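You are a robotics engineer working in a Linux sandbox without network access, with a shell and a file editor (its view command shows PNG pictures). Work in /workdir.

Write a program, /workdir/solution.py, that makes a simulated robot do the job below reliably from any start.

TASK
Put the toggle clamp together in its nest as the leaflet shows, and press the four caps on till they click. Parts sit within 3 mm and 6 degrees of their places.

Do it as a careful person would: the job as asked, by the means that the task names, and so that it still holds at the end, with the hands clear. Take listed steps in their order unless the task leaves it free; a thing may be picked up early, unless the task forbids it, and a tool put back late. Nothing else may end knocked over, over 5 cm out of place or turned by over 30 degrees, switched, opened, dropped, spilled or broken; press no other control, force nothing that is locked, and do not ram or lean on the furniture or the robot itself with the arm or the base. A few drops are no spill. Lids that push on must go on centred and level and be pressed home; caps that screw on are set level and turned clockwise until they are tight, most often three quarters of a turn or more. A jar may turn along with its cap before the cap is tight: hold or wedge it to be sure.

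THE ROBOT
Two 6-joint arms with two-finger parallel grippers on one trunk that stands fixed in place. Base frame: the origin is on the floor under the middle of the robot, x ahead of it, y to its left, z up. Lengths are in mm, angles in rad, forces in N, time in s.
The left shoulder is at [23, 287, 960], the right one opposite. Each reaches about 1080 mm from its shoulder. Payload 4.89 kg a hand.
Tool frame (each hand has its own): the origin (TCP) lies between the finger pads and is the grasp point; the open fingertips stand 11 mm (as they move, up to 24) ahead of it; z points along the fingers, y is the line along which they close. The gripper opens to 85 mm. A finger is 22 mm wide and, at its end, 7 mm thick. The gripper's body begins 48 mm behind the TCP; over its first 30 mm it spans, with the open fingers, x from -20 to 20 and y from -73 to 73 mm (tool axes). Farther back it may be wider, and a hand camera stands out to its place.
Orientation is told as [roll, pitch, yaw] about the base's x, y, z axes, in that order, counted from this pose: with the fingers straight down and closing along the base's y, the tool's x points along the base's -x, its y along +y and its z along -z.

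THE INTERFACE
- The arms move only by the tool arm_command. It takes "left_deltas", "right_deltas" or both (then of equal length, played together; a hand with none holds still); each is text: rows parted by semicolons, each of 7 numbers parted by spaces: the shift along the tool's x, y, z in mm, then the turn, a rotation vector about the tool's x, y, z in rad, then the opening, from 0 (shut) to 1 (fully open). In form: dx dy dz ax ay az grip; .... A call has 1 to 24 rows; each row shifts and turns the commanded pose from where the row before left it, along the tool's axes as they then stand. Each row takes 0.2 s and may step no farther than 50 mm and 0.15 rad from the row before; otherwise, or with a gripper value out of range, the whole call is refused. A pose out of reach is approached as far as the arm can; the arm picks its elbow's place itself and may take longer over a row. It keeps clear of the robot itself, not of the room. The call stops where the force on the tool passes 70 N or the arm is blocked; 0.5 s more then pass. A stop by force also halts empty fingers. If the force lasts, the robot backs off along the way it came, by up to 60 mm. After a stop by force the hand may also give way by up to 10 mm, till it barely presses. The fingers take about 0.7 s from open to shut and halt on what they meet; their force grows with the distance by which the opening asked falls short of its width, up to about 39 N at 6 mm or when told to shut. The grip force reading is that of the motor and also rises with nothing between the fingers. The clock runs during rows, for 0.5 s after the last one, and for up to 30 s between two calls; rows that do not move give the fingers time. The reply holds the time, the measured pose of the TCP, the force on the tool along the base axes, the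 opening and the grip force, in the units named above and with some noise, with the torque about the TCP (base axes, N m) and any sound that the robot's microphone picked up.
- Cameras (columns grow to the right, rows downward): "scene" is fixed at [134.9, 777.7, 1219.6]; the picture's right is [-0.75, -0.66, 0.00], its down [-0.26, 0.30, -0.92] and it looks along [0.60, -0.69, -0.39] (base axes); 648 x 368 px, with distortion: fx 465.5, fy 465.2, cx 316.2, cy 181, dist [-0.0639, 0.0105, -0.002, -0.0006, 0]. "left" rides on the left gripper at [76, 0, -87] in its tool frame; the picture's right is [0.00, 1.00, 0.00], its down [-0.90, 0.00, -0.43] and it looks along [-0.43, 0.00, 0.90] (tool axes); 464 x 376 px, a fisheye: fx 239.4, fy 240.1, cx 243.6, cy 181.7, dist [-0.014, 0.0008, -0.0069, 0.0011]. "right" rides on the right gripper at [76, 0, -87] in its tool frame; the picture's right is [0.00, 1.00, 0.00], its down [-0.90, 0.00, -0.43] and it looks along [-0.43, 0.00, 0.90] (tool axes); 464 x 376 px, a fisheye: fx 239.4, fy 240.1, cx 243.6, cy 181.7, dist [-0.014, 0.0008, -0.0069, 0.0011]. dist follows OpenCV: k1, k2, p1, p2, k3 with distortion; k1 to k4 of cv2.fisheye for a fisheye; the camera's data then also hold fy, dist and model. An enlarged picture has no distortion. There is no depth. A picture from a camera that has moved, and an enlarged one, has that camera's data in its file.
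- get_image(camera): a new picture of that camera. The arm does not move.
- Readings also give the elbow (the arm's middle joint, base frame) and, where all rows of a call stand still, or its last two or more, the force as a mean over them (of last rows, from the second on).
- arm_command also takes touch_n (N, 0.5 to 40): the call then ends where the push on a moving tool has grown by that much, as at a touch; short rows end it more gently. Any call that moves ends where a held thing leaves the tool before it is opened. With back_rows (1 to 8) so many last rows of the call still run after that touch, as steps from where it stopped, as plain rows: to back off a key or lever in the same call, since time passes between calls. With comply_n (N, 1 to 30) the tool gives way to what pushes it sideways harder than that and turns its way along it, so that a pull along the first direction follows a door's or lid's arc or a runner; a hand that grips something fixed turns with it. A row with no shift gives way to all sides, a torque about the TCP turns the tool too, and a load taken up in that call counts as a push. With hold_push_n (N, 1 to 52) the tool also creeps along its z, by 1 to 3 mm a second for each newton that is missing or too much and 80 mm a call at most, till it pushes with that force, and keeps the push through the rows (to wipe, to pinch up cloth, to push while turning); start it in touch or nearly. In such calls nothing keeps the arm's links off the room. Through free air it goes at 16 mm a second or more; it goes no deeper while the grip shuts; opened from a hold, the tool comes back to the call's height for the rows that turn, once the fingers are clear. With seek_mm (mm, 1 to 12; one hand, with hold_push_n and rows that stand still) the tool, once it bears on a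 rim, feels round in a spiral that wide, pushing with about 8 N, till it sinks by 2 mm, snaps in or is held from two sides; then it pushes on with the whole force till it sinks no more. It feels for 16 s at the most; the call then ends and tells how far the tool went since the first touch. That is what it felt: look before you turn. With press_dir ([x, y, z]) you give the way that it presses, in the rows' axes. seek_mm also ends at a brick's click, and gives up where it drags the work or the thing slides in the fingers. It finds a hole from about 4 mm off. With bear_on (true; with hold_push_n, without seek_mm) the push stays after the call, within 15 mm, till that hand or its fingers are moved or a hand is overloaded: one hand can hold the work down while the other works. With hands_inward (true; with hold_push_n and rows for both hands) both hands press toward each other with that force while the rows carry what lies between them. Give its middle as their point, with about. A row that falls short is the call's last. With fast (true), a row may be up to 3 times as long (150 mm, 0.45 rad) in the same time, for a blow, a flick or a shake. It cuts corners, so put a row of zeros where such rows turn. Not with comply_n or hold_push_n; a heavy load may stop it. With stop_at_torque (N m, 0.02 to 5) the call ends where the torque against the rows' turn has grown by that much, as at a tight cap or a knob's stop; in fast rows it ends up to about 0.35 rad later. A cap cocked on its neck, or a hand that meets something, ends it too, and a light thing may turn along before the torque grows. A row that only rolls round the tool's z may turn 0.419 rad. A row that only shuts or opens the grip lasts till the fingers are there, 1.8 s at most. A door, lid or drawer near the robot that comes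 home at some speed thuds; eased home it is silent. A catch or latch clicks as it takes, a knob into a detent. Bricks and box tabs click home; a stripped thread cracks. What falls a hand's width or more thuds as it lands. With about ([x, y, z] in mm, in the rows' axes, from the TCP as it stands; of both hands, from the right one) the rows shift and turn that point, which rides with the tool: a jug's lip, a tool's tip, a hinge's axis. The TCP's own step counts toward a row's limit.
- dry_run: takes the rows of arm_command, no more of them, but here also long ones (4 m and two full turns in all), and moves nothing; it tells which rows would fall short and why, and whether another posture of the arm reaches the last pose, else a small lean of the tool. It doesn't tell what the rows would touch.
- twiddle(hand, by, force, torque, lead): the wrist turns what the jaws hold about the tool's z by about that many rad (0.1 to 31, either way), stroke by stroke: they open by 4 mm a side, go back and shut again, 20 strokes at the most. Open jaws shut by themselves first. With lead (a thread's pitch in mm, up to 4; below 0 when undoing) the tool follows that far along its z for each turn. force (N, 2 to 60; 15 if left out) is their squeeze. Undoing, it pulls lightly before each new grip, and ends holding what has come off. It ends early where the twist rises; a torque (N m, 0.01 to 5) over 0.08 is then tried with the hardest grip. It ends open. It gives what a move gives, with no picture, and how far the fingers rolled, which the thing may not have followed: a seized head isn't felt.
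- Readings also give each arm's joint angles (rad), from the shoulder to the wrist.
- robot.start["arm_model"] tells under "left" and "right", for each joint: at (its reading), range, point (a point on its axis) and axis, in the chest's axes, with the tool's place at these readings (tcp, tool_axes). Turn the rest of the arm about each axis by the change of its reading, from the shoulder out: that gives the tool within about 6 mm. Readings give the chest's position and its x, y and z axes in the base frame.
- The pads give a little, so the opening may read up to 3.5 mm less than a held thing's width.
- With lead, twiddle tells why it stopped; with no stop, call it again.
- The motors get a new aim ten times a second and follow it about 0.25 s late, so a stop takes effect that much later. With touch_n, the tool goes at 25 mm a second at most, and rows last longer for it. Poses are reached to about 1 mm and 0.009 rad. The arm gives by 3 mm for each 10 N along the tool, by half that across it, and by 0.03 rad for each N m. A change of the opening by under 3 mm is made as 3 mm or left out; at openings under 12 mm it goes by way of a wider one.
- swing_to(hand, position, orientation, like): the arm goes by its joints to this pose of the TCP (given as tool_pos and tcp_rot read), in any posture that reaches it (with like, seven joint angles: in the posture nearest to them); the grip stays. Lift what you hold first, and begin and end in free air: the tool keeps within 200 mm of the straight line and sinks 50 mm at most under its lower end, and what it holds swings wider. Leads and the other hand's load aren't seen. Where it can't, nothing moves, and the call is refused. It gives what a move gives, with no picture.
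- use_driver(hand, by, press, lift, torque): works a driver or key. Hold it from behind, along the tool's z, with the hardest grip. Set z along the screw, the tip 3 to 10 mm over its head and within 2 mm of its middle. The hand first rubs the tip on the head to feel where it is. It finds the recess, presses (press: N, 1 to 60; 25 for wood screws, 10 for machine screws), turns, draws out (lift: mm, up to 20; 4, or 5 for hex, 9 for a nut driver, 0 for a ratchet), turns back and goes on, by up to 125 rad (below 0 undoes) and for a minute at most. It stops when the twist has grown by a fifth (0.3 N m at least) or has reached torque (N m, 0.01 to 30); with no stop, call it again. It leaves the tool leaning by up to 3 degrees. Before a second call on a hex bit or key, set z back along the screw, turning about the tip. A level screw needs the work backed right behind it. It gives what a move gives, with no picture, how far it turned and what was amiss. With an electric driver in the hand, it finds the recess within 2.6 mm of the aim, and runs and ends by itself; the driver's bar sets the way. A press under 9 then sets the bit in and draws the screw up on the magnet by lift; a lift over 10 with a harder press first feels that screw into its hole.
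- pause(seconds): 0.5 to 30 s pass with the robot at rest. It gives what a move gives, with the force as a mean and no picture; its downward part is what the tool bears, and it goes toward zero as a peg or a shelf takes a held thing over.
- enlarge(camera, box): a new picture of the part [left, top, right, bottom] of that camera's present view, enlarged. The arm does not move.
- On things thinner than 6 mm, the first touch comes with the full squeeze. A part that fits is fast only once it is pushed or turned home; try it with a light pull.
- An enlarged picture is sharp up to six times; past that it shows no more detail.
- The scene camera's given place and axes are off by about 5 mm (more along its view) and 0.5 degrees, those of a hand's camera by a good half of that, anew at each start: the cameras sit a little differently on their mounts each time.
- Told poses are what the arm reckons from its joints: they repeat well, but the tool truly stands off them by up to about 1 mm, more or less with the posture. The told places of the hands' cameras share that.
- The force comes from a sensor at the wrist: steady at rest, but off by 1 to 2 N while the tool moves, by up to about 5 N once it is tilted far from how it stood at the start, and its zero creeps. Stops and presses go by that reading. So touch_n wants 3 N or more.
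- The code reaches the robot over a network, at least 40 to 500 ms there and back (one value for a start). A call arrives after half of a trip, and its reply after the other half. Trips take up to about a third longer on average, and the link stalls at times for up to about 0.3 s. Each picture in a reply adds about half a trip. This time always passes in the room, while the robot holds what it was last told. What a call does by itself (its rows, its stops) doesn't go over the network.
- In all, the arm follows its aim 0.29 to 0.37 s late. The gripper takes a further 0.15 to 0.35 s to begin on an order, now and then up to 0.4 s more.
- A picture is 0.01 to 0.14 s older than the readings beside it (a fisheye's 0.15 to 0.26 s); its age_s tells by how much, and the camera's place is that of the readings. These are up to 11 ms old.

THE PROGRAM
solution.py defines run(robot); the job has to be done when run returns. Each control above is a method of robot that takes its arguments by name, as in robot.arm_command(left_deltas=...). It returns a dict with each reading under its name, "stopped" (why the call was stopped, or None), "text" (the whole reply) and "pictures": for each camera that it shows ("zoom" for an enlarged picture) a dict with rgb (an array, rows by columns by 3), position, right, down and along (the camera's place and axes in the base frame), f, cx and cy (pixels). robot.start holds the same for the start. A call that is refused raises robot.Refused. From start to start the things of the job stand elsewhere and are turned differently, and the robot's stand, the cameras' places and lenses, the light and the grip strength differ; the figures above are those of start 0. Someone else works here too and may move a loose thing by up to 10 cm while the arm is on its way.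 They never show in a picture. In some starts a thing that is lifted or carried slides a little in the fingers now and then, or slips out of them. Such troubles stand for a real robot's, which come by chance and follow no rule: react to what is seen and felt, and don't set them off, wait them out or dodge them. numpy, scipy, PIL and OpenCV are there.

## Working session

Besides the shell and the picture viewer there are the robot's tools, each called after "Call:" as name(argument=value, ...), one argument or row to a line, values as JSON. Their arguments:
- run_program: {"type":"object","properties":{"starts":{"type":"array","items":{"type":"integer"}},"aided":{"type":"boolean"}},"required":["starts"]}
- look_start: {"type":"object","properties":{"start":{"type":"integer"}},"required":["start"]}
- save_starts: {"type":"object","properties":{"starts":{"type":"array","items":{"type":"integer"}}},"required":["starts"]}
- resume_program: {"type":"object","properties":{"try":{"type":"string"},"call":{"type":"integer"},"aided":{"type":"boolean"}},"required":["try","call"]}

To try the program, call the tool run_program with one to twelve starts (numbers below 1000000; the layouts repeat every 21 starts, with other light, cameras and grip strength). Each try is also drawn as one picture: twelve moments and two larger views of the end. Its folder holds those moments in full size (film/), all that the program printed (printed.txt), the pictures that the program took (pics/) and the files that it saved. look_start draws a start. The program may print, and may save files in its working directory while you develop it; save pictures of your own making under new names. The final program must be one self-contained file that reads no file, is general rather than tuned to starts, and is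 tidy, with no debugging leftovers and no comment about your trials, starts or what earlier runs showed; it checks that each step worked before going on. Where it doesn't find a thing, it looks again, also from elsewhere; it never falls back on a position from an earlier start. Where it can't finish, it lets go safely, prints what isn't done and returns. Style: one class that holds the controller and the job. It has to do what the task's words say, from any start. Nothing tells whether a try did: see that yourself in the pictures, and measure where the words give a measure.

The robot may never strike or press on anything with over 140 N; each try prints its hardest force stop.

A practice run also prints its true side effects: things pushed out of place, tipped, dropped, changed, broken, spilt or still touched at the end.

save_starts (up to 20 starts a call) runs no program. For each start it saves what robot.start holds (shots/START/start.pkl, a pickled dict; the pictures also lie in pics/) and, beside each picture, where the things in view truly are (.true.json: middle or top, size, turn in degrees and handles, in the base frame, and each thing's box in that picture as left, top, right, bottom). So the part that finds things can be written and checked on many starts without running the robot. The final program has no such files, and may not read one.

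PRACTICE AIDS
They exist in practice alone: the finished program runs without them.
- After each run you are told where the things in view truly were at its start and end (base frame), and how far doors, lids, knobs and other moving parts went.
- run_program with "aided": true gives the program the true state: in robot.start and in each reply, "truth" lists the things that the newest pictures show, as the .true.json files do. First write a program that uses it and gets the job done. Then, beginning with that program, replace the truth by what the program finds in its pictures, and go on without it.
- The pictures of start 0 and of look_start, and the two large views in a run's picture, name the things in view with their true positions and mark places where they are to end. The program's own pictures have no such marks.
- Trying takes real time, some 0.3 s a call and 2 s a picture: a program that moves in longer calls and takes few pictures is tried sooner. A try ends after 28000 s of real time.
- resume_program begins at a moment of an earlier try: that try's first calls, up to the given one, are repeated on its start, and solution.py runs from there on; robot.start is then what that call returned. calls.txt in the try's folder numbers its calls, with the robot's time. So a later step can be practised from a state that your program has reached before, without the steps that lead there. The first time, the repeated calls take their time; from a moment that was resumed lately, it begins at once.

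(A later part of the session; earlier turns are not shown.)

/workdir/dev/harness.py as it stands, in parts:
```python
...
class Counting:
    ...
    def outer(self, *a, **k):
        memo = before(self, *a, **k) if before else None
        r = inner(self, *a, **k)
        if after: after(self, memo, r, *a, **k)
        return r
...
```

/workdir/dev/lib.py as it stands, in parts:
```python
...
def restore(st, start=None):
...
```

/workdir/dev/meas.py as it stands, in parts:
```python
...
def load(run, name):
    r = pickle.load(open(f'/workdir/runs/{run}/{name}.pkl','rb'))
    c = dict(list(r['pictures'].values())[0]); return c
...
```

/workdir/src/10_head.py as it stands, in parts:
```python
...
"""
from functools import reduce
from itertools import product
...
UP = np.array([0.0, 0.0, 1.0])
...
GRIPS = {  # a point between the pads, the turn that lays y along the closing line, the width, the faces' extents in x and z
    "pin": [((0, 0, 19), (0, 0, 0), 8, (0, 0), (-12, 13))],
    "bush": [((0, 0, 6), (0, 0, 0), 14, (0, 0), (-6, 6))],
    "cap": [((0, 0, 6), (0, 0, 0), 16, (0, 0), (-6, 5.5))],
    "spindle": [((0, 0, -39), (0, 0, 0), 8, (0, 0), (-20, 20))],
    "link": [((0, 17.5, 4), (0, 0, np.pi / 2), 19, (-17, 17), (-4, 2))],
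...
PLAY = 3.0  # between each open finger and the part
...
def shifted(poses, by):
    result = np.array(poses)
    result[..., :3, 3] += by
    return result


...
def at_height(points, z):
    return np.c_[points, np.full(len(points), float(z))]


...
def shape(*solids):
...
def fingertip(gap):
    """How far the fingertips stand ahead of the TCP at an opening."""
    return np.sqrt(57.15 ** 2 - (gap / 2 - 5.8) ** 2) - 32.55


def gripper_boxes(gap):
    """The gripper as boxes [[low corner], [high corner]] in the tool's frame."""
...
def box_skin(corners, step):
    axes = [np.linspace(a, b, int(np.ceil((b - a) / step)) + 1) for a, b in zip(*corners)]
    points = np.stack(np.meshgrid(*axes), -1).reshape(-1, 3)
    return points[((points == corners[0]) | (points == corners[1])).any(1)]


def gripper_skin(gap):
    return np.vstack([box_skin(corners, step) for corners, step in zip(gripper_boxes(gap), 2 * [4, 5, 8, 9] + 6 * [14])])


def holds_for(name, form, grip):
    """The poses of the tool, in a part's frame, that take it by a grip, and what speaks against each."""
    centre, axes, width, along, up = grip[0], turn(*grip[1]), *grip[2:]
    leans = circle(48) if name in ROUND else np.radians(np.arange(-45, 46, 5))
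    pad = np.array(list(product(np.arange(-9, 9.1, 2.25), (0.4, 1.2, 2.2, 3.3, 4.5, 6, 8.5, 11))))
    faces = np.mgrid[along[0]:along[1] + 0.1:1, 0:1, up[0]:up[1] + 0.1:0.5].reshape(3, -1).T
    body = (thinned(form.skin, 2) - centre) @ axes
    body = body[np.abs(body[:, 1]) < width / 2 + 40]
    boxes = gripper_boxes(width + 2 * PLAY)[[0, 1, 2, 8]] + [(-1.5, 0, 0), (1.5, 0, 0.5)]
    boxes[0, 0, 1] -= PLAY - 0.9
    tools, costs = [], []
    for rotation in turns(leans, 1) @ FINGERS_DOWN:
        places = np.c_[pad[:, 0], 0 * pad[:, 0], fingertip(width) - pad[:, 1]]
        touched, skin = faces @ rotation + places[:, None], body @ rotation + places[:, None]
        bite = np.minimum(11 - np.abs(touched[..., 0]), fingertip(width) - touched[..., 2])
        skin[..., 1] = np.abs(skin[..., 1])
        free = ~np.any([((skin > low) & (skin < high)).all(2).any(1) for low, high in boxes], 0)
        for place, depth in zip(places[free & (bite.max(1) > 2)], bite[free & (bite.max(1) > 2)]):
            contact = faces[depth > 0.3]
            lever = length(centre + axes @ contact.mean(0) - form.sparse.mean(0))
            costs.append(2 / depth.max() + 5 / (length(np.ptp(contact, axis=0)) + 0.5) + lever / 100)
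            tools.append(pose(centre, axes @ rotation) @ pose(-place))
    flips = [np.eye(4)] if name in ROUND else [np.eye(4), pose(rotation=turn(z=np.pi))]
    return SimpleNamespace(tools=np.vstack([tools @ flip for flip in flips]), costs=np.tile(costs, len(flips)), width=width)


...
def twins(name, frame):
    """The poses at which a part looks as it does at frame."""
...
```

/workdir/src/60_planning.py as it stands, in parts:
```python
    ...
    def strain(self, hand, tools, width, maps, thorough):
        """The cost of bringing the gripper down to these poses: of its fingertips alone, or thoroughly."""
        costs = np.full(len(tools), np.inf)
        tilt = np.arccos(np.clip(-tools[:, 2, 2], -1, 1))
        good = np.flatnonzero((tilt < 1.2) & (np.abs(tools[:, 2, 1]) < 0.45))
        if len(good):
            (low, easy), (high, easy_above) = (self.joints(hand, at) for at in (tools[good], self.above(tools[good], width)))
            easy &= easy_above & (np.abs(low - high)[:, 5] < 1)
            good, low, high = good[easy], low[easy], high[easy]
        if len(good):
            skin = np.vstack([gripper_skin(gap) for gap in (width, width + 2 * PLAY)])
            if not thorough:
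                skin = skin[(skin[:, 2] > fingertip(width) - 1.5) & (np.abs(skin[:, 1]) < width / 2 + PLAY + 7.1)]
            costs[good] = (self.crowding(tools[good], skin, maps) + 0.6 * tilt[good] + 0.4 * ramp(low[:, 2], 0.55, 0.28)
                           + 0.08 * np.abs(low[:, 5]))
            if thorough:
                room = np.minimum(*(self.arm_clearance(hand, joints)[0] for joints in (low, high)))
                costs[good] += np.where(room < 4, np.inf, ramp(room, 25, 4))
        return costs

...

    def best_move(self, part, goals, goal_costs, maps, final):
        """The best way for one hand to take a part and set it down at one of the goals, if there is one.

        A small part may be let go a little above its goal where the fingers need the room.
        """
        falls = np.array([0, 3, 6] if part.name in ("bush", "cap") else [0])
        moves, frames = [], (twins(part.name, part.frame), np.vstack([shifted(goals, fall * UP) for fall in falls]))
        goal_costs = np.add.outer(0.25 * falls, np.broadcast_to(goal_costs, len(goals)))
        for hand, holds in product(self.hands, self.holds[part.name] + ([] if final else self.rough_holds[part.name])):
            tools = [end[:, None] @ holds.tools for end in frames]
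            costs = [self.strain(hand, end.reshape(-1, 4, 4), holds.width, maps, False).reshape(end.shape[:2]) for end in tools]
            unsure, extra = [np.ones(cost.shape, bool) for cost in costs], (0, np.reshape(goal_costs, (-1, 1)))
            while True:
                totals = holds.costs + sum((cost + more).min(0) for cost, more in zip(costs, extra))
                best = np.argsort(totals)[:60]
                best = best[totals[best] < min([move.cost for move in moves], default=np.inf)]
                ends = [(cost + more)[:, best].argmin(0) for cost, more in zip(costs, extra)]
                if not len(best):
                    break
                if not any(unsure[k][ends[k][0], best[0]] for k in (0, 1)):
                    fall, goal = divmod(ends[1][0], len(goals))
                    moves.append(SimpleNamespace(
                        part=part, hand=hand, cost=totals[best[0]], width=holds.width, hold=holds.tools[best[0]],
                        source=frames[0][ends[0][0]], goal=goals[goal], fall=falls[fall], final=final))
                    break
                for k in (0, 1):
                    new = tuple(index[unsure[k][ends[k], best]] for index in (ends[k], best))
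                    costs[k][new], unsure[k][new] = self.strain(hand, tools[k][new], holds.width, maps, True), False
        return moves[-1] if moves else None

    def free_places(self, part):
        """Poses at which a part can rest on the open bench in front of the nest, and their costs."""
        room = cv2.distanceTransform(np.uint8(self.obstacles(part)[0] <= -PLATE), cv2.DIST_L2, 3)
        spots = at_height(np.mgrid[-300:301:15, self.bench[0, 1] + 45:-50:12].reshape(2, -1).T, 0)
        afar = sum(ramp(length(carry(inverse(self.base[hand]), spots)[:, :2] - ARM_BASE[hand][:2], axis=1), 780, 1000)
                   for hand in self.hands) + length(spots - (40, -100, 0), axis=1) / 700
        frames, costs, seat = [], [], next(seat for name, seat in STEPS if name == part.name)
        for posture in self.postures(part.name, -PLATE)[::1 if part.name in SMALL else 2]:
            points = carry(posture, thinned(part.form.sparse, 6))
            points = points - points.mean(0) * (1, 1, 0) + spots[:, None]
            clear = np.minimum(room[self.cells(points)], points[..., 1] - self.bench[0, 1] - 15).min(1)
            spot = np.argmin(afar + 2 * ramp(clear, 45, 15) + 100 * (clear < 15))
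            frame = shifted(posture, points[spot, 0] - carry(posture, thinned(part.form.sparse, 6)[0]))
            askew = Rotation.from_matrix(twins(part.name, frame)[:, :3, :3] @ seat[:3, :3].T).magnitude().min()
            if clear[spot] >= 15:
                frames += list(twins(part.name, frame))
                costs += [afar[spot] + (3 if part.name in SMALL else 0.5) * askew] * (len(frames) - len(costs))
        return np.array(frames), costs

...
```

```bash
cd /workdir; cat src/50_finding.py; cat dev/harness.py dev/full.py dev/evalplan.py dev/lib.py
```

```text
    # ------------------------------------------------------------ finding the parts

    def cells(self, points):
        """Where points lie in a map of heights."""
        spots = np.clip(points[..., :2] - self.bench[0] + 20.5, 0, (1259, 759)).astype(int)
        return spots[..., 0], spots[..., 1]

    def heights(self, things):
        """A map of the bench with these things on it, a cell a millimetre."""
        result = np.full((1260, 760), -PLATE, np.float32)
        for thing in things:
            points = carry(thing.frame, thing.form.skin)
            np.maximum.at(result, self.cells(points), np.float32(points[:, 2]))
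        return result

    def fixtures(self):
        return [self.nest] + [thing for thing in self.things if thing.name in FIXTURES]

    def neighbours(self, thing):
        """The other things that may hide some of a thing."""
        return [other for other in [self.nest, *self.things] if other is not thing and
                length(middle_of(other) - middle_of(thing)) < other.form.radius + thing.form.radius]

    def blobs(self, view, wood=False):
        """The patches of a view that no known thing explains, the largest first; with wood, the wooden ones."""
        centre = on_level(view, [np.divide(view.rgb.shape[1::-1], 2)], 0)[0]
        shrink = min(1.0, 1.1 / pixels_per_mm(view, centre))
        small = cv2.resize(view.smooth, None, fx=shrink, fy=shrink, interpolation=cv2.INTER_AREA)
        pixels = (np.indices(small.shape[:2]).reshape(2, -1).T[:, ::-1] + 0.5) / shrink - 0.5
        places = on_level(view, pixels, -PLATE)
        free = (places[:, :2] > self.bench[0] + 8).all(1) & (places[:, :2] < self.bench[1] - 15).all(1)
        free = (free & ~behind_gripper(view, places, 2.5)).reshape(small.shape[:2])
        surfaces = []
        for thing in [self.leaflet, self.nest, *self.things]:
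            if not in_picture(view, project(view, carry(thing.frame, thing.form.sparse))).any():
                continue
            for plain in (True, False):
                skins = [solid.skin for solid in thing.form.solids if plain == (solid.colour in ("wood", "blue"))]
                if skins:
                    cover = silhouette(view, carry(thing.frame, np.vstack(skins)), shrink)
                    cv2.fillPoly(cover, cv2.findContours(cover, cv2.RETR_EXTERNAL, cv2.CHAIN_APPROX_SIMPLE)[0], 1)
                    inner = cv2.erode(cover, disc(2)) > (not plain)
                    free &= inner | (cv2.dilate(cover, disc(6 if thing is self.leaflet else 2.5)) == 0)
                    surfaces.append(inner)
        surfaces.append(~np.any([~free, *surfaces], 0))
        if wood:
            odd = free & surfaces[-1] & (likeness(view, small, "wood") > 0.5)
        else:
            odd = np.any([standing_out(np.dstack(tints(view, small)), free & surface) for surface in surfaces], 0)
        odd = cv2.morphologyEx(cv2.morphologyEx(np.uint8(odd), cv2.MORPH_CLOSE, disc(1)), cv2.MORPH_OPEN, disc(1.5))
        count, labels = cv2.connectedComponents(odd)
        found = []
        for mask in (labels == label for label in range(1, count)):
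            spots = on_level(view, pixels[mask.ravel()], 0)
            area = mask.sum() / (shrink * pixels_per_mm(view, spots.mean(0))) ** 2
            if area > (2500 if wood else 40):
                found.append(SimpleNamespace(view=view, mask=mask, shrink=shrink, area=area, centre=spots.mean(0),
                                             extent=np.ptp(spots[:, :2], axis=0) / 2, colours=small[mask],
                                             cut=mask[[0, -1]].any() or mask[:, [0, -1]].any()))
        return sorted(found, key=lambda blob: -blob.area)

    def postures(self, name, level):
        """The ways in which a part may rest on a level."""
        form, result = self.shapes[name], []
        for tilt in TILTS.get(name, (0,)):
            rotation = turn(x=np.radians(tilt))
            count = 1 if name in SMALL and tilt in (0, 180) else 24 if name in SMALL else 48
            rise = level - (form.skin @ rotation[2]).min()
            result += [pose(rise * UP, turn(z=yaw) @ rotation) for yaw in circle(count)]
        return result

    def lay_down(self, thing, ground, eye):
        """Move a thing along the line of sight till it rests on the ground."""
        for _ in range(2):
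            points, sight = carry(thing.frame, thing.form.sparse), eye - middle_of(thing)
            lowest = carry(thing.frame, thing.form.skin)[:, 2].min()
            rise = max(np.max(ground[self.cells(points)] - points[:, 2]) - 0.5, ground[self.cells(points)].min() - lowest)
            thing.frame = shifted(thing.frame, rise * sight / sight[2])

    def refine(self, thing, views, reaches):
        """Fit a resting thing to the views that show it, and note how well they bear it out."""
        corners = carry(thing.frame, thing.form.sparse[::len(thing.form.sparse) // 40 | 1])
        shares = np.array([visible(view, corners).mean() for view in views])
        views = [view for view, share in zip(views, shares) if share > 0.25 * shares.max()]
        shares, others = shares[shares > 0.25 * shares.max()], self.neighbours(thing)
        height, tilt = (0.3, 0.002) if thing.name in (*SMALL, *FIXTURES) else (6, 0.12) if thing.name == "lower cheek" else (1.5, 0.03)
        fit(thing, views, (4, 4, height, tilt, tilt, 0.2), reaches, others)
        marks = [agreement(view, thing, others) for view in views]
        thing.edges, thing.colours = np.average(marks, 0, shares) if views else (0.0, 0.0)

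    def identify(self, blob, names, views):
        """The thing that best explains a blob, if any does."""
        view, found = blob.view, []
        eye = view.camera[:3, 3]
        ground = cv2.erode(self.heights(self.fixtures()), disc(2))
        for name in names:
            form, level = self.shapes[name], -PLATE if name in FIXTURES else min(ground[self.cells(blob.centre)], 0)
            centre = eye + (blob.centre - eye) * (eye[2] - level - min(form.radius, 6)) / eye[2]
            step = np.clip(form.radius / 25, 0.7, 4)
            reach = np.minimum(blob.extent, 60) + (0.7 * form.radius if blob.cut or name not in SMALL else 6)
            frames = []
            for _, frame in search(view, form, self.postures(name, level), centre, reach, step):
                alike = [other for other in frames if abs(other[2, 2] - frame[2, 2]) < 0.5]
                if len(alike) < 3 - (name in SMALL) and all(pose_gap(form, frame, other) > 0.4 * form.radius for other in alike):
                    frames.append(frame)
            if name in FIXTURES:
                frames += [frame @ pose(rotation=turn(z=np.pi)) for frame in frames]
            for frame in frames:
                thing = self.thing(name, frame)
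                if name not in FIXTURES:
                    self.lay_down(thing, ground, eye)
                self.refine(thing, views, np.array([2.5, 2, 1.4, 1, 0.7]) * step)
                cover = silhouette(view, carry(thing.frame, form.skin), blob.shrink) > 0
                thing.overlap = (cover & blob.mask).sum() / (cover | blob.mask).sum()
                thing.merit = thing.edges + 0.6 * thing.colours + 0.6 * thing.overlap - 0.15 * (thing.frame[2, 2] < -0.5)
                found.append(thing)
        found = [thing for thing in found if thing.edges > 0.55 and thing.overlap > 0.25 and thing.merit > 1.25]
        best = max(found, key=lambda thing: thing.merit, default=None)
        if best is not None and best.name == "rest":
            best.frame = max((best.frame @ pose((x, 0, 0)) for x in range(-90, 91, 3)),
                             key=lambda frame: sum(woodiness(view, carry(frame, best.form.sparse[::5])) for view in views))
            self.refine(best, views, (5, 3, 2))
        return best

    def suspects(self, blob):
        """The names of the parts that a blob's size and colours allow."""
        area = {material: blob.area * likeness(blob.view, blob.colours, material).mean()
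                for material in ("steel", "red", "brass", "bronze", "dark")}
        small = blob.area < 1200
        allowed = {"pin": small and area["brass"] > 15, "bush": small and area["bronze"] + area["dark"] > 15,
                   "cap": small and area["dark"] > 30, "link": area["brass"] + area["steel"] * small > 120,
                   "handle": area["red"] > 200, "spindle": area["steel"] > 200, "arm": area["steel"] > 500,
                   "lower cheek": area["steel"] > 900, "upper cheek": area["steel"] > 900}
        return [name for name in allowed if allowed[name]]

    def take_stock(self, views):
        """Add to the known things all that the views show; return the blobs that stay unexplained."""
        for wood in (True, False):
            pending, riddles = {id(view): self.blobs(view, wood) for view in views}, []
            while any(pending.values()):
                blob = max((blobs[0] for blobs in pending.values() if blobs), key=lambda blob: blob.area / (1 + 3 * blob.cut))
                thing = self.identify(blob, FIXTURES if wood else self.suspects(blob), views)
                if thing is None or not self.admit(thing):
                    riddles.append(pending[id(blob.view)].pop(0))
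                    continue
                for view in views:
                    if visible(view, carry(thing.frame, thing.form.sparse)).any():
                        pending[id(view)] = [new for new in self.blobs(view, wood) if not any(
                            old.view is view and (old.mask & new.mask).sum() > 0.8 * old.mask.sum() for old in riddles)]
        return riddles

    def admit(self, thing):
        """Take a thing into the stock, unless a known one fills its place."""
        if any(other.name == thing.name and length(middle_of(other) - middle_of(thing)) < 8 for other in self.things):
            return False
        self.things.append(thing)
        return True

    def forget(self, thing):
        self.things = [other for other in self.things if other is not thing]

    def review(self, views):
        """Bring the stock up to date with what the views show."""
        doubted = []
        for thing in [thing for thing in self.things if not thing.fitted]:
            points = carry(thing.frame, thinned(thing.form.sparse, 5))
            if max(visible(view, points).mean() for view in views) > (0.3 if thing.name in FIXTURES else 0.85):
                self.refine(thing, views, (3, 2, 1.4, 1, 0.7))
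                if thing.name not in FIXTURES and (thing.edges < 0.8 or thing.colours < 0.3 or "cheek" in thing.name):
                    doubted.append(thing)
        for thing in doubted:
            self.forget(thing)
        self.take_stock(views)
        for thing in doubted:
            taken = any(length(middle_of(other) - middle_of(thing)) < 0.8 * thing.form.radius for other in self.loose())
            if thing.edges > 0.55 and thing.colours > 0.3 and not taken:
                self.things.append(thing)
            elif not taken:
                self.lost.append(middle_of(thing))

    def overlook(self, point, sight=-UP):
        wishes = {"aside": (0.14,), "sight": sight}
        return self.go_and_look(self.best_hand(point, 380, **wishes), point, 150, 380, **wishes)

    def survey(self, sight=-UP):
        """Look over the whole bench."""
        views = [self.overlook(tile, sight) for tile in self.tiles()]
        self.find_bench(views)
        fit(self.leaflet, views, (10, 10, 1, 0.02, 0.02, 0.05), (14, 8, 4, 2))
        self.review(views)

    def inspect(self, part, hand):
        """Look closely at a part and around it; a cheek also from its tip's side, where its flange shows."""
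        sights = [-UP] + [unit(-UP - 0.7 * part.frame[:3, 1])] * ("cheek" in part.name)
        radius = part.form.radius
        views = [self.go_and_look(hand, middle_of(part), radius + 28, 170 + radius, sight=sight) for sight in sights]
        self.review(views)
        return views

    def look_for(self, name):
        """Find a part that is not in the stock: among its like, where one went missing, then all over the bench."""
        def found():
            return any(thing.name == name for thing in self.loose())
        for cheek in [thing for thing in self.loose() if "cheek" in thing.name and "cheek" in name]:
            if not found():
                self.inspect(cheek, self.best_hand(middle_of(cheek), 240))
        while self.lost and not found():
            self.review([self.overlook(self.lost.pop())])
        for x, y in ((0, 0), (0.3, 0.4), (-0.4, 0.2)):
            if not found():
                self.survey(unit(np.array([x, y, -1])))
        if not found():
            raise RuntimeError(f"no {name} is to be seen")


# ================================================================ development harness
import pickle, time, traceback
np.set_printoptions(precision=2, suppress=True, linewidth=200)
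_count = [0]
_t0 = time.process_time()
def log(*a):
    with open('log.txt', 'a') as f: print('[%d %.0f]' % (_count[0], time.process_time() - _t0), *a, file=f)
class Counting:
    def __init__(s, robot): s._r = robot; s.start = robot.start; s.Refused = robot.Refused
    def __getattr__(s, name):
        f = getattr(s._r, name)
        def g(**kw):
            _count[0] += 1
            r = f(**kw)
            extra = [l for l in r['text'].split('\n') if l.strip() and not l.startswith(('left_', 'right_', 'chest', 't:', 'left joints', 'right joints'))] if name == 'arm_command' else []
            if r.get('stopped') or extra:
                log('   REPLY', {k: v for k, v in kw.items() if 'deltas' not in k and k != 'press_dir'}, '|', ' / '.join(extra)[:400])
            return r
        return g
def dump(name, obj):
    with open(name + '.pkl', 'wb') as f: pickle.dump(obj, f)
def slim(view):
    return {k: v for k, v in vars(view).items() if k != 'smooth'}
def state(c, full=False):
    return dict(base=c.base, correction=c.correction, bench=c.bench, lost=list(c.lost), start_pictures=c.robot.start['pictures'] if full else None, hands={h: None for h in c.hands}, aim=dict(c.aim), clicks=c.clicks, bench_colour=dict(c.bench_colour), gap=dict(c.gap), mount=c.mount,
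                leaflet=None if c.leaflet is None else c.leaflet.frame, readings={k: v for k, v in c.readings.items() if k not in ('pictures', 'arm_model')},
                things=[{k: v for k, v in vars(t).items() if k != 'form'} for t in c.things],
                held=None if c.held is None else {k: v for k, v in vars(c.held).items() if k != 'form'})
_look = ClampAssembler.look
def _logged_look(self, *a, **k):
    view = _look(self, *a, **k)
    dump('v%04d' % _count[0], dict(view=slim(view), state=state(self)))
    return view
ClampAssembler.look = _logged_look
def wrap(name, before=None, after=None):
    inner = getattr(ClampAssembler, name)
    def outer(self, *a, **k):
        memo = before(self, *a, **k) if before else None
        r = inner(self, *a, **k)
        if after: after(self, memo, r, *a, **k)
        return r
    setattr(ClampAssembler, name, outer)
def diff(a, b, axes, form):
    return (axes.T @ (carry(b, form.middle) - carry(a, form.middle))).round(1), np.degrees(axes.T @ angles(b[:3, :3] @ a[:3, :3].T)).round(1)
_last = {}
_match = match
def match(thing, *a, **k):
    r = _match(thing, *a, **k); _last.update(share=round(float(r), 2), frame=thing.frame); return r
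wrap('fit_part', lambda c, name, seat: (dump('s%04d' % _count[0], state(c, True)), log('STEP', name, seat[:3, 3])))
wrap('feel_bench', lambda c, h: inverse(c.base[h])[2, 3], lambda c, m, r, h: log('felt', h, '%.2f -> %.2f' % (m, inverse(c.base[h])[2, 3])))
wrap('pick', lambda c, move, v: log('MOVE', move.part.name, move.hand, 'final' * move.final, 'cost %.1f' % move.cost, 'fall', move.fall, 'from', middle_of(move.part).round(), 'tilts',
     [round(np.degrees(np.arccos(-(f @ move.hold)[2, 2]))) for f in (move.source, move.goal)]), lambda c, m, r, move, v: log('picked' if r else 'PICK FAILED', c.opening(move.hand)))
wrap('pinpoint', lambda c, p, h, v: p.frame, lambda c, m, r, p, h, v: log('pinpoint' if r else 'PINPOINT FAILED', *diff(m, p.frame, np.eye(3), p.form), _last['share'], 'z %.1f' % p.frame[2, 3]))
wrap('reach_for', None, lambda c, m, r, move, v: log('reached' if r else 'REACH FAILED', (c.tool(move.hand) - move.part.frame @ move.hold)[:3, 3].round(1)))
wrap('check_hold', lambda c, h: c.held.in_hand, lambda c, m, r, h: log('in hand' if r else 'HOLD UNCLEAR', *diff(m, c.held.in_hand, np.eye(3), c.held.form), _last['share']))
wrap('insert', lambda c, h, g, e: g @ inverse(c.held.in_hand), lambda c, m, r, h, g, e: log('inserted' if r else 'INSERT FAILED', (c.tool(h) - m)[:3, 3].round(1), c.readings[f'{h}_wrist_force']))
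wrap('press_cap', lambda c, h: c.tool(h), lambda c, m, r, h: log('clicked' if r else 'NO CLICK', (c.tool(h) - m)[:3, 3].round(1)))
wrap('confirm', lambda c, p, h: p.frame, lambda c, m, r, p, h: log('seated' if r else 'NOT SEATED', p.name, *diff(m, _last['frame'], np.eye(3), p.form), _last['share']))
wrap('set_down', lambda c, h, g: c.held, lambda c, m, r, h, g: log('set down', m.name, middle_of(m).round(), 'off', (m.frame - g)[:3, 3].round(1)))
wrap('look_for', lambda c, n: log('LOOK FOR', n))
wrap('kept', lambda c, h: c.held, lambda c, m, r, h: (m is not None and not r) and log('LOST', m.name, c.tool(h)[:3, 3].round(), c.opening(h)))
def stock(c): return [(t.name, *middle_of(t).round().astype(int).tolist()) for t in c.things]
def _changes(c, m, r, v):
    new = stock(c); near = lambda a, l: any(a[0] == b[0] and length(np.subtract(a[1:], b[1:])) < 5 for b in l)
    gone, came = [a for a in m if not near(a, new)], [a for a in new if not near(a, m)]
    if m and (gone or came): log('STOCK -', gone, '+', came)
wrap('review', lambda c, v: stock(c), _changes)
def revive(robot, path, count):
    st = pickle.load(open(path, 'rb'))
    r = Counting(robot); r.start = dict(st['readings'], pictures=st['start_pictures'])
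    c = ClampAssembler(r); _count[0] = count
    for k in ('base', 'correction', 'bench', 'hands', 'bench_colour', 'gap', 'mount', 'lost', 'aim', 'clicks'): setattr(c, k, st[k])
    c.leaflet = c.thing('leaflet', st['leaflet'])
    c.things = [SimpleNamespace(form=c.shapes[t['name']], **t) for t in st['things']]
    return c
def run(robot):
    c = ClampAssembler(Counting(robot))
    try:
        c.prepare()
        log('stock', stock(c))
        c.assemble()
        print('DONE', _count[0], 'calls')
    except Exception:
        log(traceback.format_exc()); print(traceback.format_exc()[-200:])
    dump('final', state(c, True))
exec(open('/workdir/dev/lib.py').read())
def say(m):
    a,b=m.source@m.hold,m.goal@m.hold
    tl=lambda T:np.degrees(np.arccos(-T[2,2]))
    return '%s%s%s %.1f(%.0f/%.0f)'%(m.part.name.replace(' cheek','')[:5],'' if m.final else '*',m.hand[0].upper(),m.cost,tl(a),tl(b))
for s in map(int,sys.argv[1:]):
    r=glob.glob(f'runs/00[78]_start{s}')[0]
    c=restore(pickle.load(open(r+'/final.pkl','rb'))); load_things(c,r[5:]); t=time.time(); out=[]
    ch=sorted([t for t in c.things if 'cheek' in t.name],key=lambda t:-t.frame[0,3]+3*abs(t.frame[1,3]-45)+3*abs(t.frame[2,3]-16))
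    if ch[0].name==ch[1].name:
        for t_,n in zip(ch,('upper cheek','lower cheek')): t_.name=n; t_.form=c.shapes[n]
    def do(part,seat,final):
        for _ in range(4):
            m=c.plan(part,seat if final else None,_==0)
            if m is None: out.append('FAIL '+part.name+str(middle_of(part).round())); part.frame=seat; part.fitted=True; return
            (m.cost>2.2 or not m.final or m.fall) and out.append(say(m)+'f'*bool(m.fall)); m.part.frame=m.goal; m.part.set_aside=True
            if m.final: part.fitted=True
            if m.part is part and (m.final or not final): return
        out.append('LOOP')
    for th in c.loose():
        p=carry(th.frame,th.form.sparse)
        if th.name!='pin' and ((p[:,0]>-150)&(p[:,0]<160)&(p[:,1]>-40)&(p[:,1]<100)).any(): do(th,np.eye(4),False)
    for name,seat in STEPS:
        do(min([t for t in c.loose() if t.name==name],key=lambda t:length(middle_of(t)-(25,35,0))),seat,True)
    print(s,'%.0fs'%(time.time()-t),' | '.join(out),flush=True)
import pickle,glob,time,json,sys
from PIL import Image
exec(compile(''.join(open(f).read() for f in sorted(glob.glob('/workdir/src/*.py'))),'src','exec'))
np.set_printoptions(precision=2,suppress=True,linewidth=200)
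def overlay(view,things,S=1,cols=None):
    im=cv2.resize(view.rgb,None,fx=S,fy=S,interpolation=cv2.INTER_CUBIC)
    for t in things:
        p,_=seen_outline(view,t)
        for u in project(view,p): cv2.circle(im,tuple(np.int32((u+.5)*S*16-8)),8,(0,255,0),-1,cv2.LINE_AA,4)
    return im
def grid(ims,cols,out,scale=1):
    if scale!=1: ims=[cv2.resize(i,None,fx=scale,fy=scale,interpolation=cv2.INTER_AREA) for i in ims]
    h=max(i.shape[0] for i in ims);w=max(i.shape[1] for i in ims);rows=(len(ims)+cols-1)//cols
    M=np.zeros((rows*h,cols*w,3),np.uint8)
    for k,i in enumerate(ims): M[k//cols*h:k//cols*h+i.shape[0],k%cols*w:k%cols*w+i.shape[1]]=i
    Image.fromarray(M).save(out)
def yaw_of(T): return np.degrees(np.arctan2(T[1,0],T[0,0]))
class LazyHolds(dict):
    def __init__(s,table): s.table=table
    def __missing__(s,n):
        s[n]=[holds_for(n,_SH[n],g) for g in s.table.get(n,())]
        return s[n]
_HO=LazyHolds(GRIPS),LazyHolds(ROUGH_GRIPS)
def restore(st, start=None):
    c=ClampAssembler.__new__(ClampAssembler)
    global _SH
    if '_SH' not in globals(): _SH=build_shapes()
    c.holds,c.rough_holds=_HO; c.shapes=_SH; c.robot=SimpleNamespace(start=start)
    for k in ('base','correction','bench','hands','bench_colour','gap','mount','readings'): setattr(c,k,st[k])
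    c.hull=np.vstack([box_skin(corners, 40) for corners in gripper_boxes(FULL_GAP)])
    c.nest=c.thing('nest',np.eye(4)); c.leaflet=c.thing('leaflet',st['leaflet'])
    def th(t): return SimpleNamespace(form=c.shapes[t['name']],**t)
    c.things=[th(t) for t in st['things']]; c.held=st['held'] and th(st['held'])
    return c
def load_view(f):
    d=pickle.load(open(f,'rb')); v=SimpleNamespace(**d['view']); v.smooth=cv2.GaussianBlur(np.float32(v.rgb),(0,0),0.7)
    return v,d['state']
def load_run(r):
    vs=[load_view(f)[0] for f in sorted(glob.glob(f'/workdir/runs/{r}/v*.pkl'))]
    c=restore(pickle.load(open(f'/workdir/runs/{r}/final.pkl','rb')))
    for v in vs: c.locate(v)
    return c,vs
NAMES={'pivot pin':'pin','push cap':'cap','bronze bush':'bush','clamp arm':'arm','clamp handle':'handle','clamp spindle':'spindle','toggle link':'link','lower base cheek':'lower cheek','upper base cheek':'upper cheek'}
def truth(s,c):
    seen={}
    for cam in ('scene','left','right'):
        for t in json.load(open(f'/workdir/shots/{s}/pics/000_{cam}.true.json'))['things']:
            if t['name'] in NAMES: seen[(t['name'],tuple(t['centre']))]=SimpleNamespace(name=NAMES[t['name']],centre=carry(c.base['right'],t['centre']),tilt=t['tilt'],yaw=t['yaw'])
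    return list(seen.values())
def load_things(c,r):
    c.things=[SimpleNamespace(form=c.shapes[t['name']],**{'set_aside':False,**t}) for t in pickle.load(open(f'/workdir/runs/{r}/things.pkl','rb'))]
def ortho_local(view,frame,z,x0,x1,y0,y1,ppm,step=10):
    x,y=np.meshgrid(np.arange(x0,x1,1/ppm),np.arange(y1,y0,-1/ppm))
    im=cv2.remap(view.rgb,*np.moveaxis(np.float32(project(view,carry(frame,np.stack([x,y,0*x+z],-1)))),-1,0),cv2.INTER_CUBIC)
    o=im.copy()
    for v in range(-300,301,step):
        X=int(round((v-x0)*ppm));Y=int(round((y1-v)*ppm))
        cv2.line(o,(X,0),(X,2000),(0,255,255),1);cv2.line(o,(0,Y),(2000,Y),(0,255,255),1)
    im=cv2.addWeighted(im,.7,o,.3,0)
    for v in range(-300,301,2*step):
        cv2.putText(im,str(v),(int((v-x0)*ppm)+1,10),0,.35,(0,0,255),1);cv2.putText(im,str(v),(1,int((y1-v)*ppm)-1),0,.35,(0,0,255),1)
    return im
def old_views(c,run,names,hand):
    out=[]
    for n in names:
        p=list(pickle.load(open(f'/workdir/runs/{run}/{n}.pkl','rb'))['pictures'].values())[0]
        v=c.view_of(p,hand); v.gap=85; c.balance(v); out.append(v)
    return out
```

```bash
cd /workdir; rm -rf /tmp/src_bak2; cp -r src /tmp/src_bak2; export OMP_NUM_THREADS=1 OPENBLAS_NUM_THREADS=1
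cat > /tmp/t.py <<'E'
exec(open('/workdir/dev/lib.py').read())
c=restore(pickle.load(open('runs/011_start21/final.pkl','rb')))
for n in GRIPS:
    t=time.time(); print(n,[len(h.tools) for h in c.holds[n]],[len(h.tools) for h in c.rough_holds[n]],'%.1f'%(time.time()-t),[ (h.costs.min().round(2),np.median(h.costs).round(2)) for h in c.holds[n]])
print(len(gripper_skin(10)))
E
python /tmp/t.py; ls runs | tail -50 | tr '\n' ' '; free -m
```

```text
pin [1567] [] 0.3 [(np.float64(0.45), np.float64(0.7))]
bush [3152] [3456] 0.7 [(np.float64(0.59), np.float64(0.89))]
cap [3152] [3456] 0.7 [(np.float64(0.6), np.float64(0.9))]
spindle [1185] [] 0.9 [(np.float64(0.38), np.float64(0.72))]
link [2736] [] 0.3 [(np.float64(0.35), np.float64(0.55))]
lower cheek [1936] [1990, 1442, 1042] 3.2 [(np.float64(0.59), np.float64(0.81))]
upper cheek [1192] [] 0.7 [(np.float64(0.65), np.float64(0.71))]
arm [2736, 2736] [2736, 2736, 2736] 4.1 [(np.float64(0.52), np.float64(0.66)), (np.float64(0.34), np.float64(0.47))]
handle [1452] [2736] 1.5 [(np.float64(0.93), np.float64(1.02))]
1538
002_start1 003_start0 004_start0 005_start0 006_start0 007_start1 007_start14 007_start5 008_start0 008_start10 008_start12 008_start15 008_start16 008_start17 008_start18 008_start19 008_start2 008_start4 008_start6 008_start9 009_start1 009_start18 009_start5 010_start18 010_start2 010_start5 011_start21 011_start22 011_start23 011_start24 011_start25 011_start27 011_start28 011_start35 011_start36 011_start37 011_start38 011_start39                total        used        free      shared  buff/cache   available
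Mem:            3987         411        3356          13         458        3576
Swap:              0           0           0
```

```bash
cd /workdir; export OMP_NUM_THREADS=1 OPENBLAS_NUM_THREADS=1
python - <<'E'
import re
p='src/60_planning.py'; s=open(p).read()
a=s.index("    def best_move(self"); b=s.index("    def free_places(self")
new='''    def least_strain(self, hand, frames, costs, holds, width, maps, limits):
        """For each hold: the least cost of having a part at one of the frames, if under its limit, and at which."""
        tools, columns = frames[:, None] @ holds, np.arange(len(holds))
        totals, unsure = np.full(tools.shape[:2], np.inf), costs[:, None] < limits
        totals[unsure] = costs[np.nonzero(unsure)[0]] + self.strain(hand, tools[unsure], width, maps, False)
        while True:
            rows = totals.argmin(0)
            new = unsure[rows, columns] & (totals[rows, columns] < limits)
            if not new.any():
                return totals[rows, columns], rows
            at = rows[new], columns[new]
            totals[at], unsure[at] = costs[at[0]] + self.strain(hand, tools[at], width, maps, True), False

    def best_move(self, part, goals, goal_costs, maps, final):
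        """The best way for one hand to take a part and set it down at one of the goals, if there is one.

        A small part may be let go a little above its goal where the fingers need the room.
        """
        falls = np.array([0, 3, 6] if part.name in ("bush", "cap") else [0])
        sources, ends = twins(part.name, part.frame), np.vstack([shifted(goals, fall * UP) for fall in falls])
        end_costs = np.add.outer(0.25 * falls, np.broadcast_to(goal_costs, len(goals))).ravel()
        best, least = None, np.inf
        for hand, holds in product(self.hands, self.holds[part.name] + ([] if final else self.rough_holds[part.name])):
            for batch in np.array_split(np.argsort(holds.costs), len(holds.costs) // 100 + 1):
                tools, totals = holds.tools[batch], holds.costs[batch]
                taking, source = self.least_strain(hand, sources, np.zeros(len(sources)), tools, holds.width, maps,
                                                   least - totals - end_costs.min())
                placing, end = self.least_strain(hand, ends, end_costs, tools, holds.width, maps,
                                                 np.minimum(least, 1e3) - totals - taking)
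                k = np.argmin(totals + taking + placing)
                if totals[k] + taking[k] + placing[k] < least:
                    least, (fall, goal) = totals[k] + taking[k] + placing[k], divmod(end[k], len(goals))
                    best = SimpleNamespace(part=part, hand=hand, cost=least, width=holds.width, hold=tools[k],
                                           source=sources[source[k]], goal=goals[goal], fall=falls[fall], final=final)
        return best

'''
s=s[:a]+new+s[b:]
s=s.replace("best, least = None, np.inf","best, least = None, 100.0").replace("""maps,
                                                 np.minimum(least, 1e3) - totals - taking)""","maps, least - totals - taking)")
s=s.replace("""            skin = np.vstack([gripper_skin(gap) for gap in (width, width + 2 * PLAY)])
            if not thorough:
                skin = skin[(skin[:, 2] > fingertip(width) - 1.5) & (np.abs(skin[:, 1]) < width / 2 + PLAY + 7.1)]
""","""            skin = gripper_skin(width) if thorough else fingertip_corners(width)
""")
open(p,'w').write(s)
p='src/10_head.py'; s=open(p).read()
a=s.index("def gripper_skin"); b=s.index("def holds_for")
s=s[:a]+'''@cache
def gripper_skin(width):
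    """Points on the gripper, both shut on a part of this width and opened around it."""
    return np.vstack([box_skin(corners, step) for gap in (width, width + 2 * PLAY)
                      for corners, step in zip(gripper_boxes(gap), 2 * [4, 5, 8, 9] + 6 * [14])])


def fingertip_corners(width):
    sides = (-width / 2 - PLAY - 7, -width / 2, width / 2, width / 2 + PLAY + 7)
    return at_height(np.array(list(product((-11, 0, 11), sides))), fingertip(width + 2 * PLAY))


'''+s[b:]
s=s.replace("from functools import reduce","from functools import cache, reduce")
open(p,'w').write(s)
E
python --version; ls runs/00[78]_start*/things.pkl | wc -l
cat > /tmp/ep.sh <<'E'
cd /workdir; /usr/bin/time -f %MkB python dev/evalplan.py "$@"
E
(bash /tmp/ep.sh 0 2 4 5 6 9 10 > /tmp/a.txt 2>&1 &  bash /tmp/ep.sh 1 12 14 15 16 17 18 19 > /tmp/b.txt 2>&1; wait); cat /tmp/a.txt /tmp/b.txt
```

```text
Python 3.13.15
15
/tmp/ep.sh: line 1: /usr/bin/time: No such file or directory
/tmp/ep.sh: line 1: /usr/bin/time: No such file or directory
```

```bash
cd /workdir; export OMP_NUM_THREADS=1 OPENBLAS_NUM_THREADS=1
echo "import resource; print('peak MB', resource.getrusage(resource.RUSAGE_SELF).ru_maxrss//1024)" >> dev/evalplan.py
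cat > /tmp/ep.sh <<'E'
cd /workdir; python dev/evalplan.py "$@"
E
(bash /tmp/ep.sh 0 2 4 5 6 9 10 > /tmp/a.txt 2>&1 &  bash /tmp/ep.sh 1 12 14 15 16 17 18 19 > /tmp/b.txt 2>&1; wait); cat /tmp/a.txt /tmp/b.txt
```

```text
0 22s handl*R 1.1(10/10) | cap*R 5.6(0/0) | cap*R 3.7(52/38)f
2 12s bushR 4.4(30/60)f
4 15s bush*L 1.2(0/0)
5 8s bush*R 1.3(0/0)
6 14s lower*L 1.4(6/10)
9 14s cap*L 2.1(8/8) | lower*L 1.9(17/21)
10 10s bush*L 0.8(0/0) | bush*R 1.2(0/0)
peak MB 205
1 18s bush*L 0.9(0/0)
12 11s bush*L 1.3(8/8) | cap*R 1.4(0/0)
14 12s bush*R 1.0(0/0) | pin*R 2.8(43/52) | capR 2.3(30/30)
15 17s bush*L 0.9(0/0) | bush*R 1.5(0/0) | pin*R 6.4(2/2) | pinL 3.3(58/38) | lower*L 1.4(7/11)
16 16s cap*R 1.1(0/0) | cap*R 1.2(0/0) | FAIL lower cheek[-393.  134.    9.] | bushR 4.8(45/45)f | bushR 4.3(52/38)f
17 8s lower*R 1.2(8/1) | bush*R 1.0(0/0) | bush*R 1.3(0/0)
18 8s 
19 11s cap*L 0.9(0/0)
peak MB 204
```

```bash
cd /workdir; export OMP_NUM_THREADS=1 OPENBLAS_NUM_THREADS=1
grep -n "STEP\|lower" runs/011_start37/log.txt | grep -v STOCK | cut -c1-200 | head -30; ls runs/011_start37/s*.pkl | tr '\n' ' '; cat dev/show.py; cat dev/lg
```

```text
5:[57 81] stock [('rest', -308, 107, 4), ('board', 332, 52, 1), ('handle', -43, -101, 0), ('arm', -438, -101, -2), ('upper cheek', -247, 103, 26), ('lower cheek', -391, 134, 9), ('link', 352, 107, 12)
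6:[57 81] STEP pin [ 0.  0. 13.]
30:[116 154] STEP pin [-1. 33. 13.]
40:[135 156] STEP pin [ 0. 68. 13.]
48:[153 157] STEP pin [50. 66. 13.]
58:[172 159] STEP lower cheek [ 0.  0. 20.]
59:[177 166] MOVE lower cheek left  cost 3.1 fall 0 from [-392.  134.    9.] tilts [2, 19]
64:[189 174] MOVE lower cheek left  cost 3.2 fall 0 from [-404.  139.    9.] tilts [10, 29]
69:[205 194] MOVE lower cheek left  cost 2.9 fall 0 from [-378.  139.    9.] tilts [10, 29]
74:[221 215] MOVE lower cheek left  cost 2.9 fall 0 from [-345.  139.    9.] tilts [5, 24]
86:[237 230] MOVE lower cheek left  cost 2.7 fall 0 from [-322.  139.    8.] tilts [2, 19]
101:[249 230] set down lower cheek [-282.  -50.   -6.] off [-0.5 -0.5  0.3]
104:[253 233] MOVE lower cheek left final cost 1.8 fall 0 from [-282.  -50.   -6.] tilts [18, 15]
124:[270 236] seated lower cheek [ 0.   0.4 -1. ] [-0.4  0.1 -0.2] 0.88
125:[270 236] STEP link [-1. 33. 20.]
149:[290 237] STEP bush [ 0.  0. 24.]
171:[308 273] STEP bush [50. 66. 24.]
193:[326 306] STEP handle [ 0.  0. 24.]
218:[347 308] STEP arm [ 0. 68. 24.]
243:[368 309] STEP link [-1. 33. 36.]
268:[389 310] STEP upper cheek [ 0.  0. 36.]
494:[612 455] STEP cap [ 0.  0. 40.]
520:[633 459] STEP cap [-1. 33. 40.]
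545:[653 462] STEP cap [ 0. 68. 40.]
570:[673 466] STEP cap [50. 66. 40.]
595:[693 469] STEP spindle [130.4  66.   30. ]
runs/011_start37/s0057.pkl runs/011_start37/s0116.pkl runs/011_start37/s0135.pkl runs/011_start37/s0153.pkl runs/011_start37/s0172.pkl runs/011_start37/s0270.pkl runs/011_start37/s0290.pkl runs/011_start37/s0308.pkl runs/011_start37/s0326.pkl runs/011_start37/s0347.pkl runs/011_start37/s0368.pkl runs/011_start37/s0389.pkl runs/011_start37/s0612.pkl runs/011_start37/s0633.pkl runs/011_start37/s0653.pkl runs/011_start37/s0673.pkl runs/011_start37/s0693.pkl exec(open('/workdir/dev/lib.py').read())
# show.py RUN:call ... : pictures with the known things and the gripper's pads drawn on
ims=[]; S=float(sys.argv[1]); cols=int(sys.argv[2])
for a in sys.argv[3:]:
    r,n=a.split(':'); v,st=load_view(f'/workdir/runs/{r}/v{int(n):04d}.pkl'); c=restore(st)
    th=[t for t in c.things+([c.held] if c.held else []) if visible(v,carry(t.frame,t.form.sparse)).any()]
    im=overlay(v,th,S)
    for b in gripper_boxes(v.gap)[[0,4]]:
        for u in project(v,carry(v.tool,np.array([(x,y,b[1,2]) for x in np.linspace(-11,11,12) for y in b[:,1]]+[(11,y,z) for y in b[:,1] for z in np.linspace(*b[:,2],19)]))):
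            cv2.circle(im,tuple(np.int32((u+.5)*S*16-8)),12,(255,0,0),-1,cv2.LINE_AA,4)
    ims.append(im)
grid(ims,cols,'/tmp/m.png')
#!/bin/bash
# compact log: dev/lg RUN [from to]
sed -E 's/(left|right) joints allow a turn[^]]*\]( \/ )?//; s/  */ /g; s/\[ /[/g; s/^\[([0-9]+) [0-9]+\]/\1/; s/the force on the tool changed by as much as was asked/TOUCH/g; s/ \]/]/g' /workdir/runs/$1/log.txt | grep -vE "REPLY \{[^}]*\} \| *$" | awk -v a=${2:-0} -v b=${3:-99999} '($1+0>=a && $1+0<=b) || $1 !~ /^[0-9]+$/' | cut -c1-${W:-260}
```

```bash
cd /workdir; export OMP_NUM_THREADS=1 OPENBLAS_NUM_THREADS=1
W=170 dev/lg 011_start37 172 270 | head -70; ls runs/011_start37/v01[78]*.pkl; python dev/show.py 1.3 3 011_start37:174 011_start37:176 011_start37:179
```

```text
172 seated pin [0.3 0.4 -0.2] [0.7 -0.1 0.] 1.0
172 STEP lower cheek [0. 0. 20.]
177 MOVE lower cheek left cost 3.1 fall 0 from [-392. 134. 9.] tilts [2, 19]
180 pinpoint [-0.1 0. 0.1] [-0. 0.1 -0.1] 0.95 z 9.4
182 reached [0.5 0.2 0.2]
185 PICK FAILED 47.6
189 STOCK - [('lower cheek', -392, 134, 9)] + [('lower cheek', -404, 139, 9)]
189 MOVE lower cheek left cost 3.2 fall 0 from [-404. 139. 9.] tilts [10, 29]
192 pinpoint [-0.1 0.2 -0.2] [0.3 -0.2 -0.1] 0.9 z 9.2
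194 reached [-0.2 -0.1 0.5]
197 PICK FAILED 47.6
201 STOCK - [('lower cheek', -404, 139, 8)] + [('lower cheek', -378, 139, 9)]
205 MOVE lower cheek left cost 2.9 fall 0 from [-378. 139. 9.] tilts [10, 29]
208 pinpoint [-0.2 0.1 -0.2] [0.1 0.2 -0.1] 0.92 z 9.3
210 reached [-0.3 -0.5 -0.8]
213 PICK FAILED 47.6
217 STOCK - [('lower cheek', -379, 139, 9)] + [('lower cheek', -345, 139, 9)]
221 MOVE lower cheek left cost 2.9 fall 0 from [-345. 139. 9.] tilts [5, 24]
224 pinpoint [-0.1 0.3 -0.3] [0.5 0.1 -0.1] 0.94 z 9.5
226 reached [-0.4 0.4 -0.1]
227 REPLY {} | stops so far: 1, the hardest at 70 N / stopped in row 1 (left hand): the force on the tool passed its limit at 70 N (the readings are from after the stop);
228 REPLY {} | stops so far: 1, the hardest at 70 N
229 REPLY {} | stops so far: 1, the hardest at 70 N
229 PICK FAILED 47.2
230 REPLY {} | stops so far: 1, the hardest at 70 N
232 REPLY {} | stops so far: 1, the hardest at 70 N
233 STOCK - [('lower cheek', -345, 139, 9)] + [('lower cheek', -322, 140, 9)]
234 REPLY {} | stops so far: 1, the hardest at 70 N
236 REPLY {} | stops so far: 1, the hardest at 70 N
237 MOVE lower cheek left cost 2.7 fall 0 from [-322. 139. 8.] tilts [2, 19]
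238 REPLY {} | stops so far: 1, the hardest at 70 N
239 REPLY {'touch_n': 4.0} | stops so far: 1, the hardest at 70 N
240 pinpoint [-0.1 0.2 -0.2] [0.3 0.1 -0.1] 0.93 z 9.2
241 REPLY {} | stops so far: 1, the hardest at 70 N
242 REPLY {'touch_n': 4.0} | stops so far: 1, the hardest at 70 N
242 reached [0.2 -0.1 0.1]
243 REPLY {} | stops so far: 1, the hardest at 70 N
244 REPLY {} | stops so far: 1, the hardest at 70 N
244 picked 41.6
245 REPLY {} | stops so far: 1, the hardest at 70 N
246 REPLY {'touch_n': 4.0} | stops so far: 1, the hardest at 70 N
247 REPLY {'touch_n': 4.0} | stops so far: 1, the hardest at 70 N
248 REPLY {} | stops so far: 1, the hardest at 70 N
249 REPLY {} | stops so far: 1, the hardest at 70 N
249 set down lower cheek [-282. -50. -6.] off [-0.5 -0.5 0.3]
250 REPLY {} | stops so far: 1, the hardest at 70 N
252 REPLY {} | stops so far: 1, the hardest at 70 N
253 MOVE lower cheek left final cost 1.8 fall 0 from [-282. -50. -6.] tilts [18, 15]
254 REPLY {} | stops so far: 1, the hardest at 70 N
255 REPLY {'touch_n': 4.0} | stops so far: 1, the hardest at 70 N
256 pinpoint [0.1 -0.1 0.1] [0.3 -0.6 0.1] 0.84 z 4.2
257 REPLY {} | stops so far: 1, the hardest at 70 N
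258 REPLY {'touch_n': 4.0} | stops so far: 1, the hardest at 70 N
258 reached [0.9 -0.1 0.2]
259 REPLY {} | stops so far: 1, the hardest at 70 N
260 REPLY {} | stops so far: 1, the hardest at 70 N
260 picked 34.0
261 REPLY {} | stops so far: 1, the hardest at 70 N
262 REPLY {'touch_n': 4.0} | stops so far: 1, the hardest at 70 N
263 in hand [0.4 0.1 0.4] [0.2 -0.9 -0.9] 0.93
264 REPLY {'touch_n': 4.0} | stops so far: 1, the hardest at 70 N
265 REPLY {'touch_n': 5} | stops so far: 1, the hardest at 70 N
266 REPLY {} | stops so far: 1, the hardest at 70 N
266 inserted [-0.2 -0.7 0.4] [1.2, 0.2, -1.3]
267 REPLY {} | stops so far: 1, the hardest at 70 N
268 REPLY {} | stops so far: 1, the hardest at 70 N
269 REPLY {} | stops so far: 1, the hardest at 70 N
270 seated lower cheek [0. 0.4 -1.] [-0.4 0.1 -0.2] 0.88
270 STEP link [-1. 33. 20.]
runs/011_start37/v0172.pkl
runs/011_start37/v0175.pkl
runs/011_start37/v0177.pkl
runs/011_start37/v0180.pkl
runs/011_start37/v0187.pkl
runs/011_start37/v0189.pklTraceback (most recent call last):
  File "/workdir/dev/show.py", line 5, in <module>
    r,n=a.split(':'); v,st=load_view(f'/workdir/runs/{r}/v{int(n):04d}.pkl'); c=restore(st)
                           ~~~~~~~~~^^^^^^^^^^^^^^^^^^^^^^^^^^^^^^^^^^^^^^^^
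  File "<string>", line 36, in load_view
FileNotFoundError: [Errno 2] No such file or directory: '/workdir/runs/011_start37/v0174.pkl'
```

```bash
cd /workdir; export OMP_NUM_THREADS=1 OPENBLAS_NUM_THREADS=1
python dev/show.py 1.0 3 011_start37:175 011_start37:177 011_start37:180; python -c "
from PIL import Image; print(Image.open('/tmp/m.png').size)"
```

```text
(1392, 464)
```

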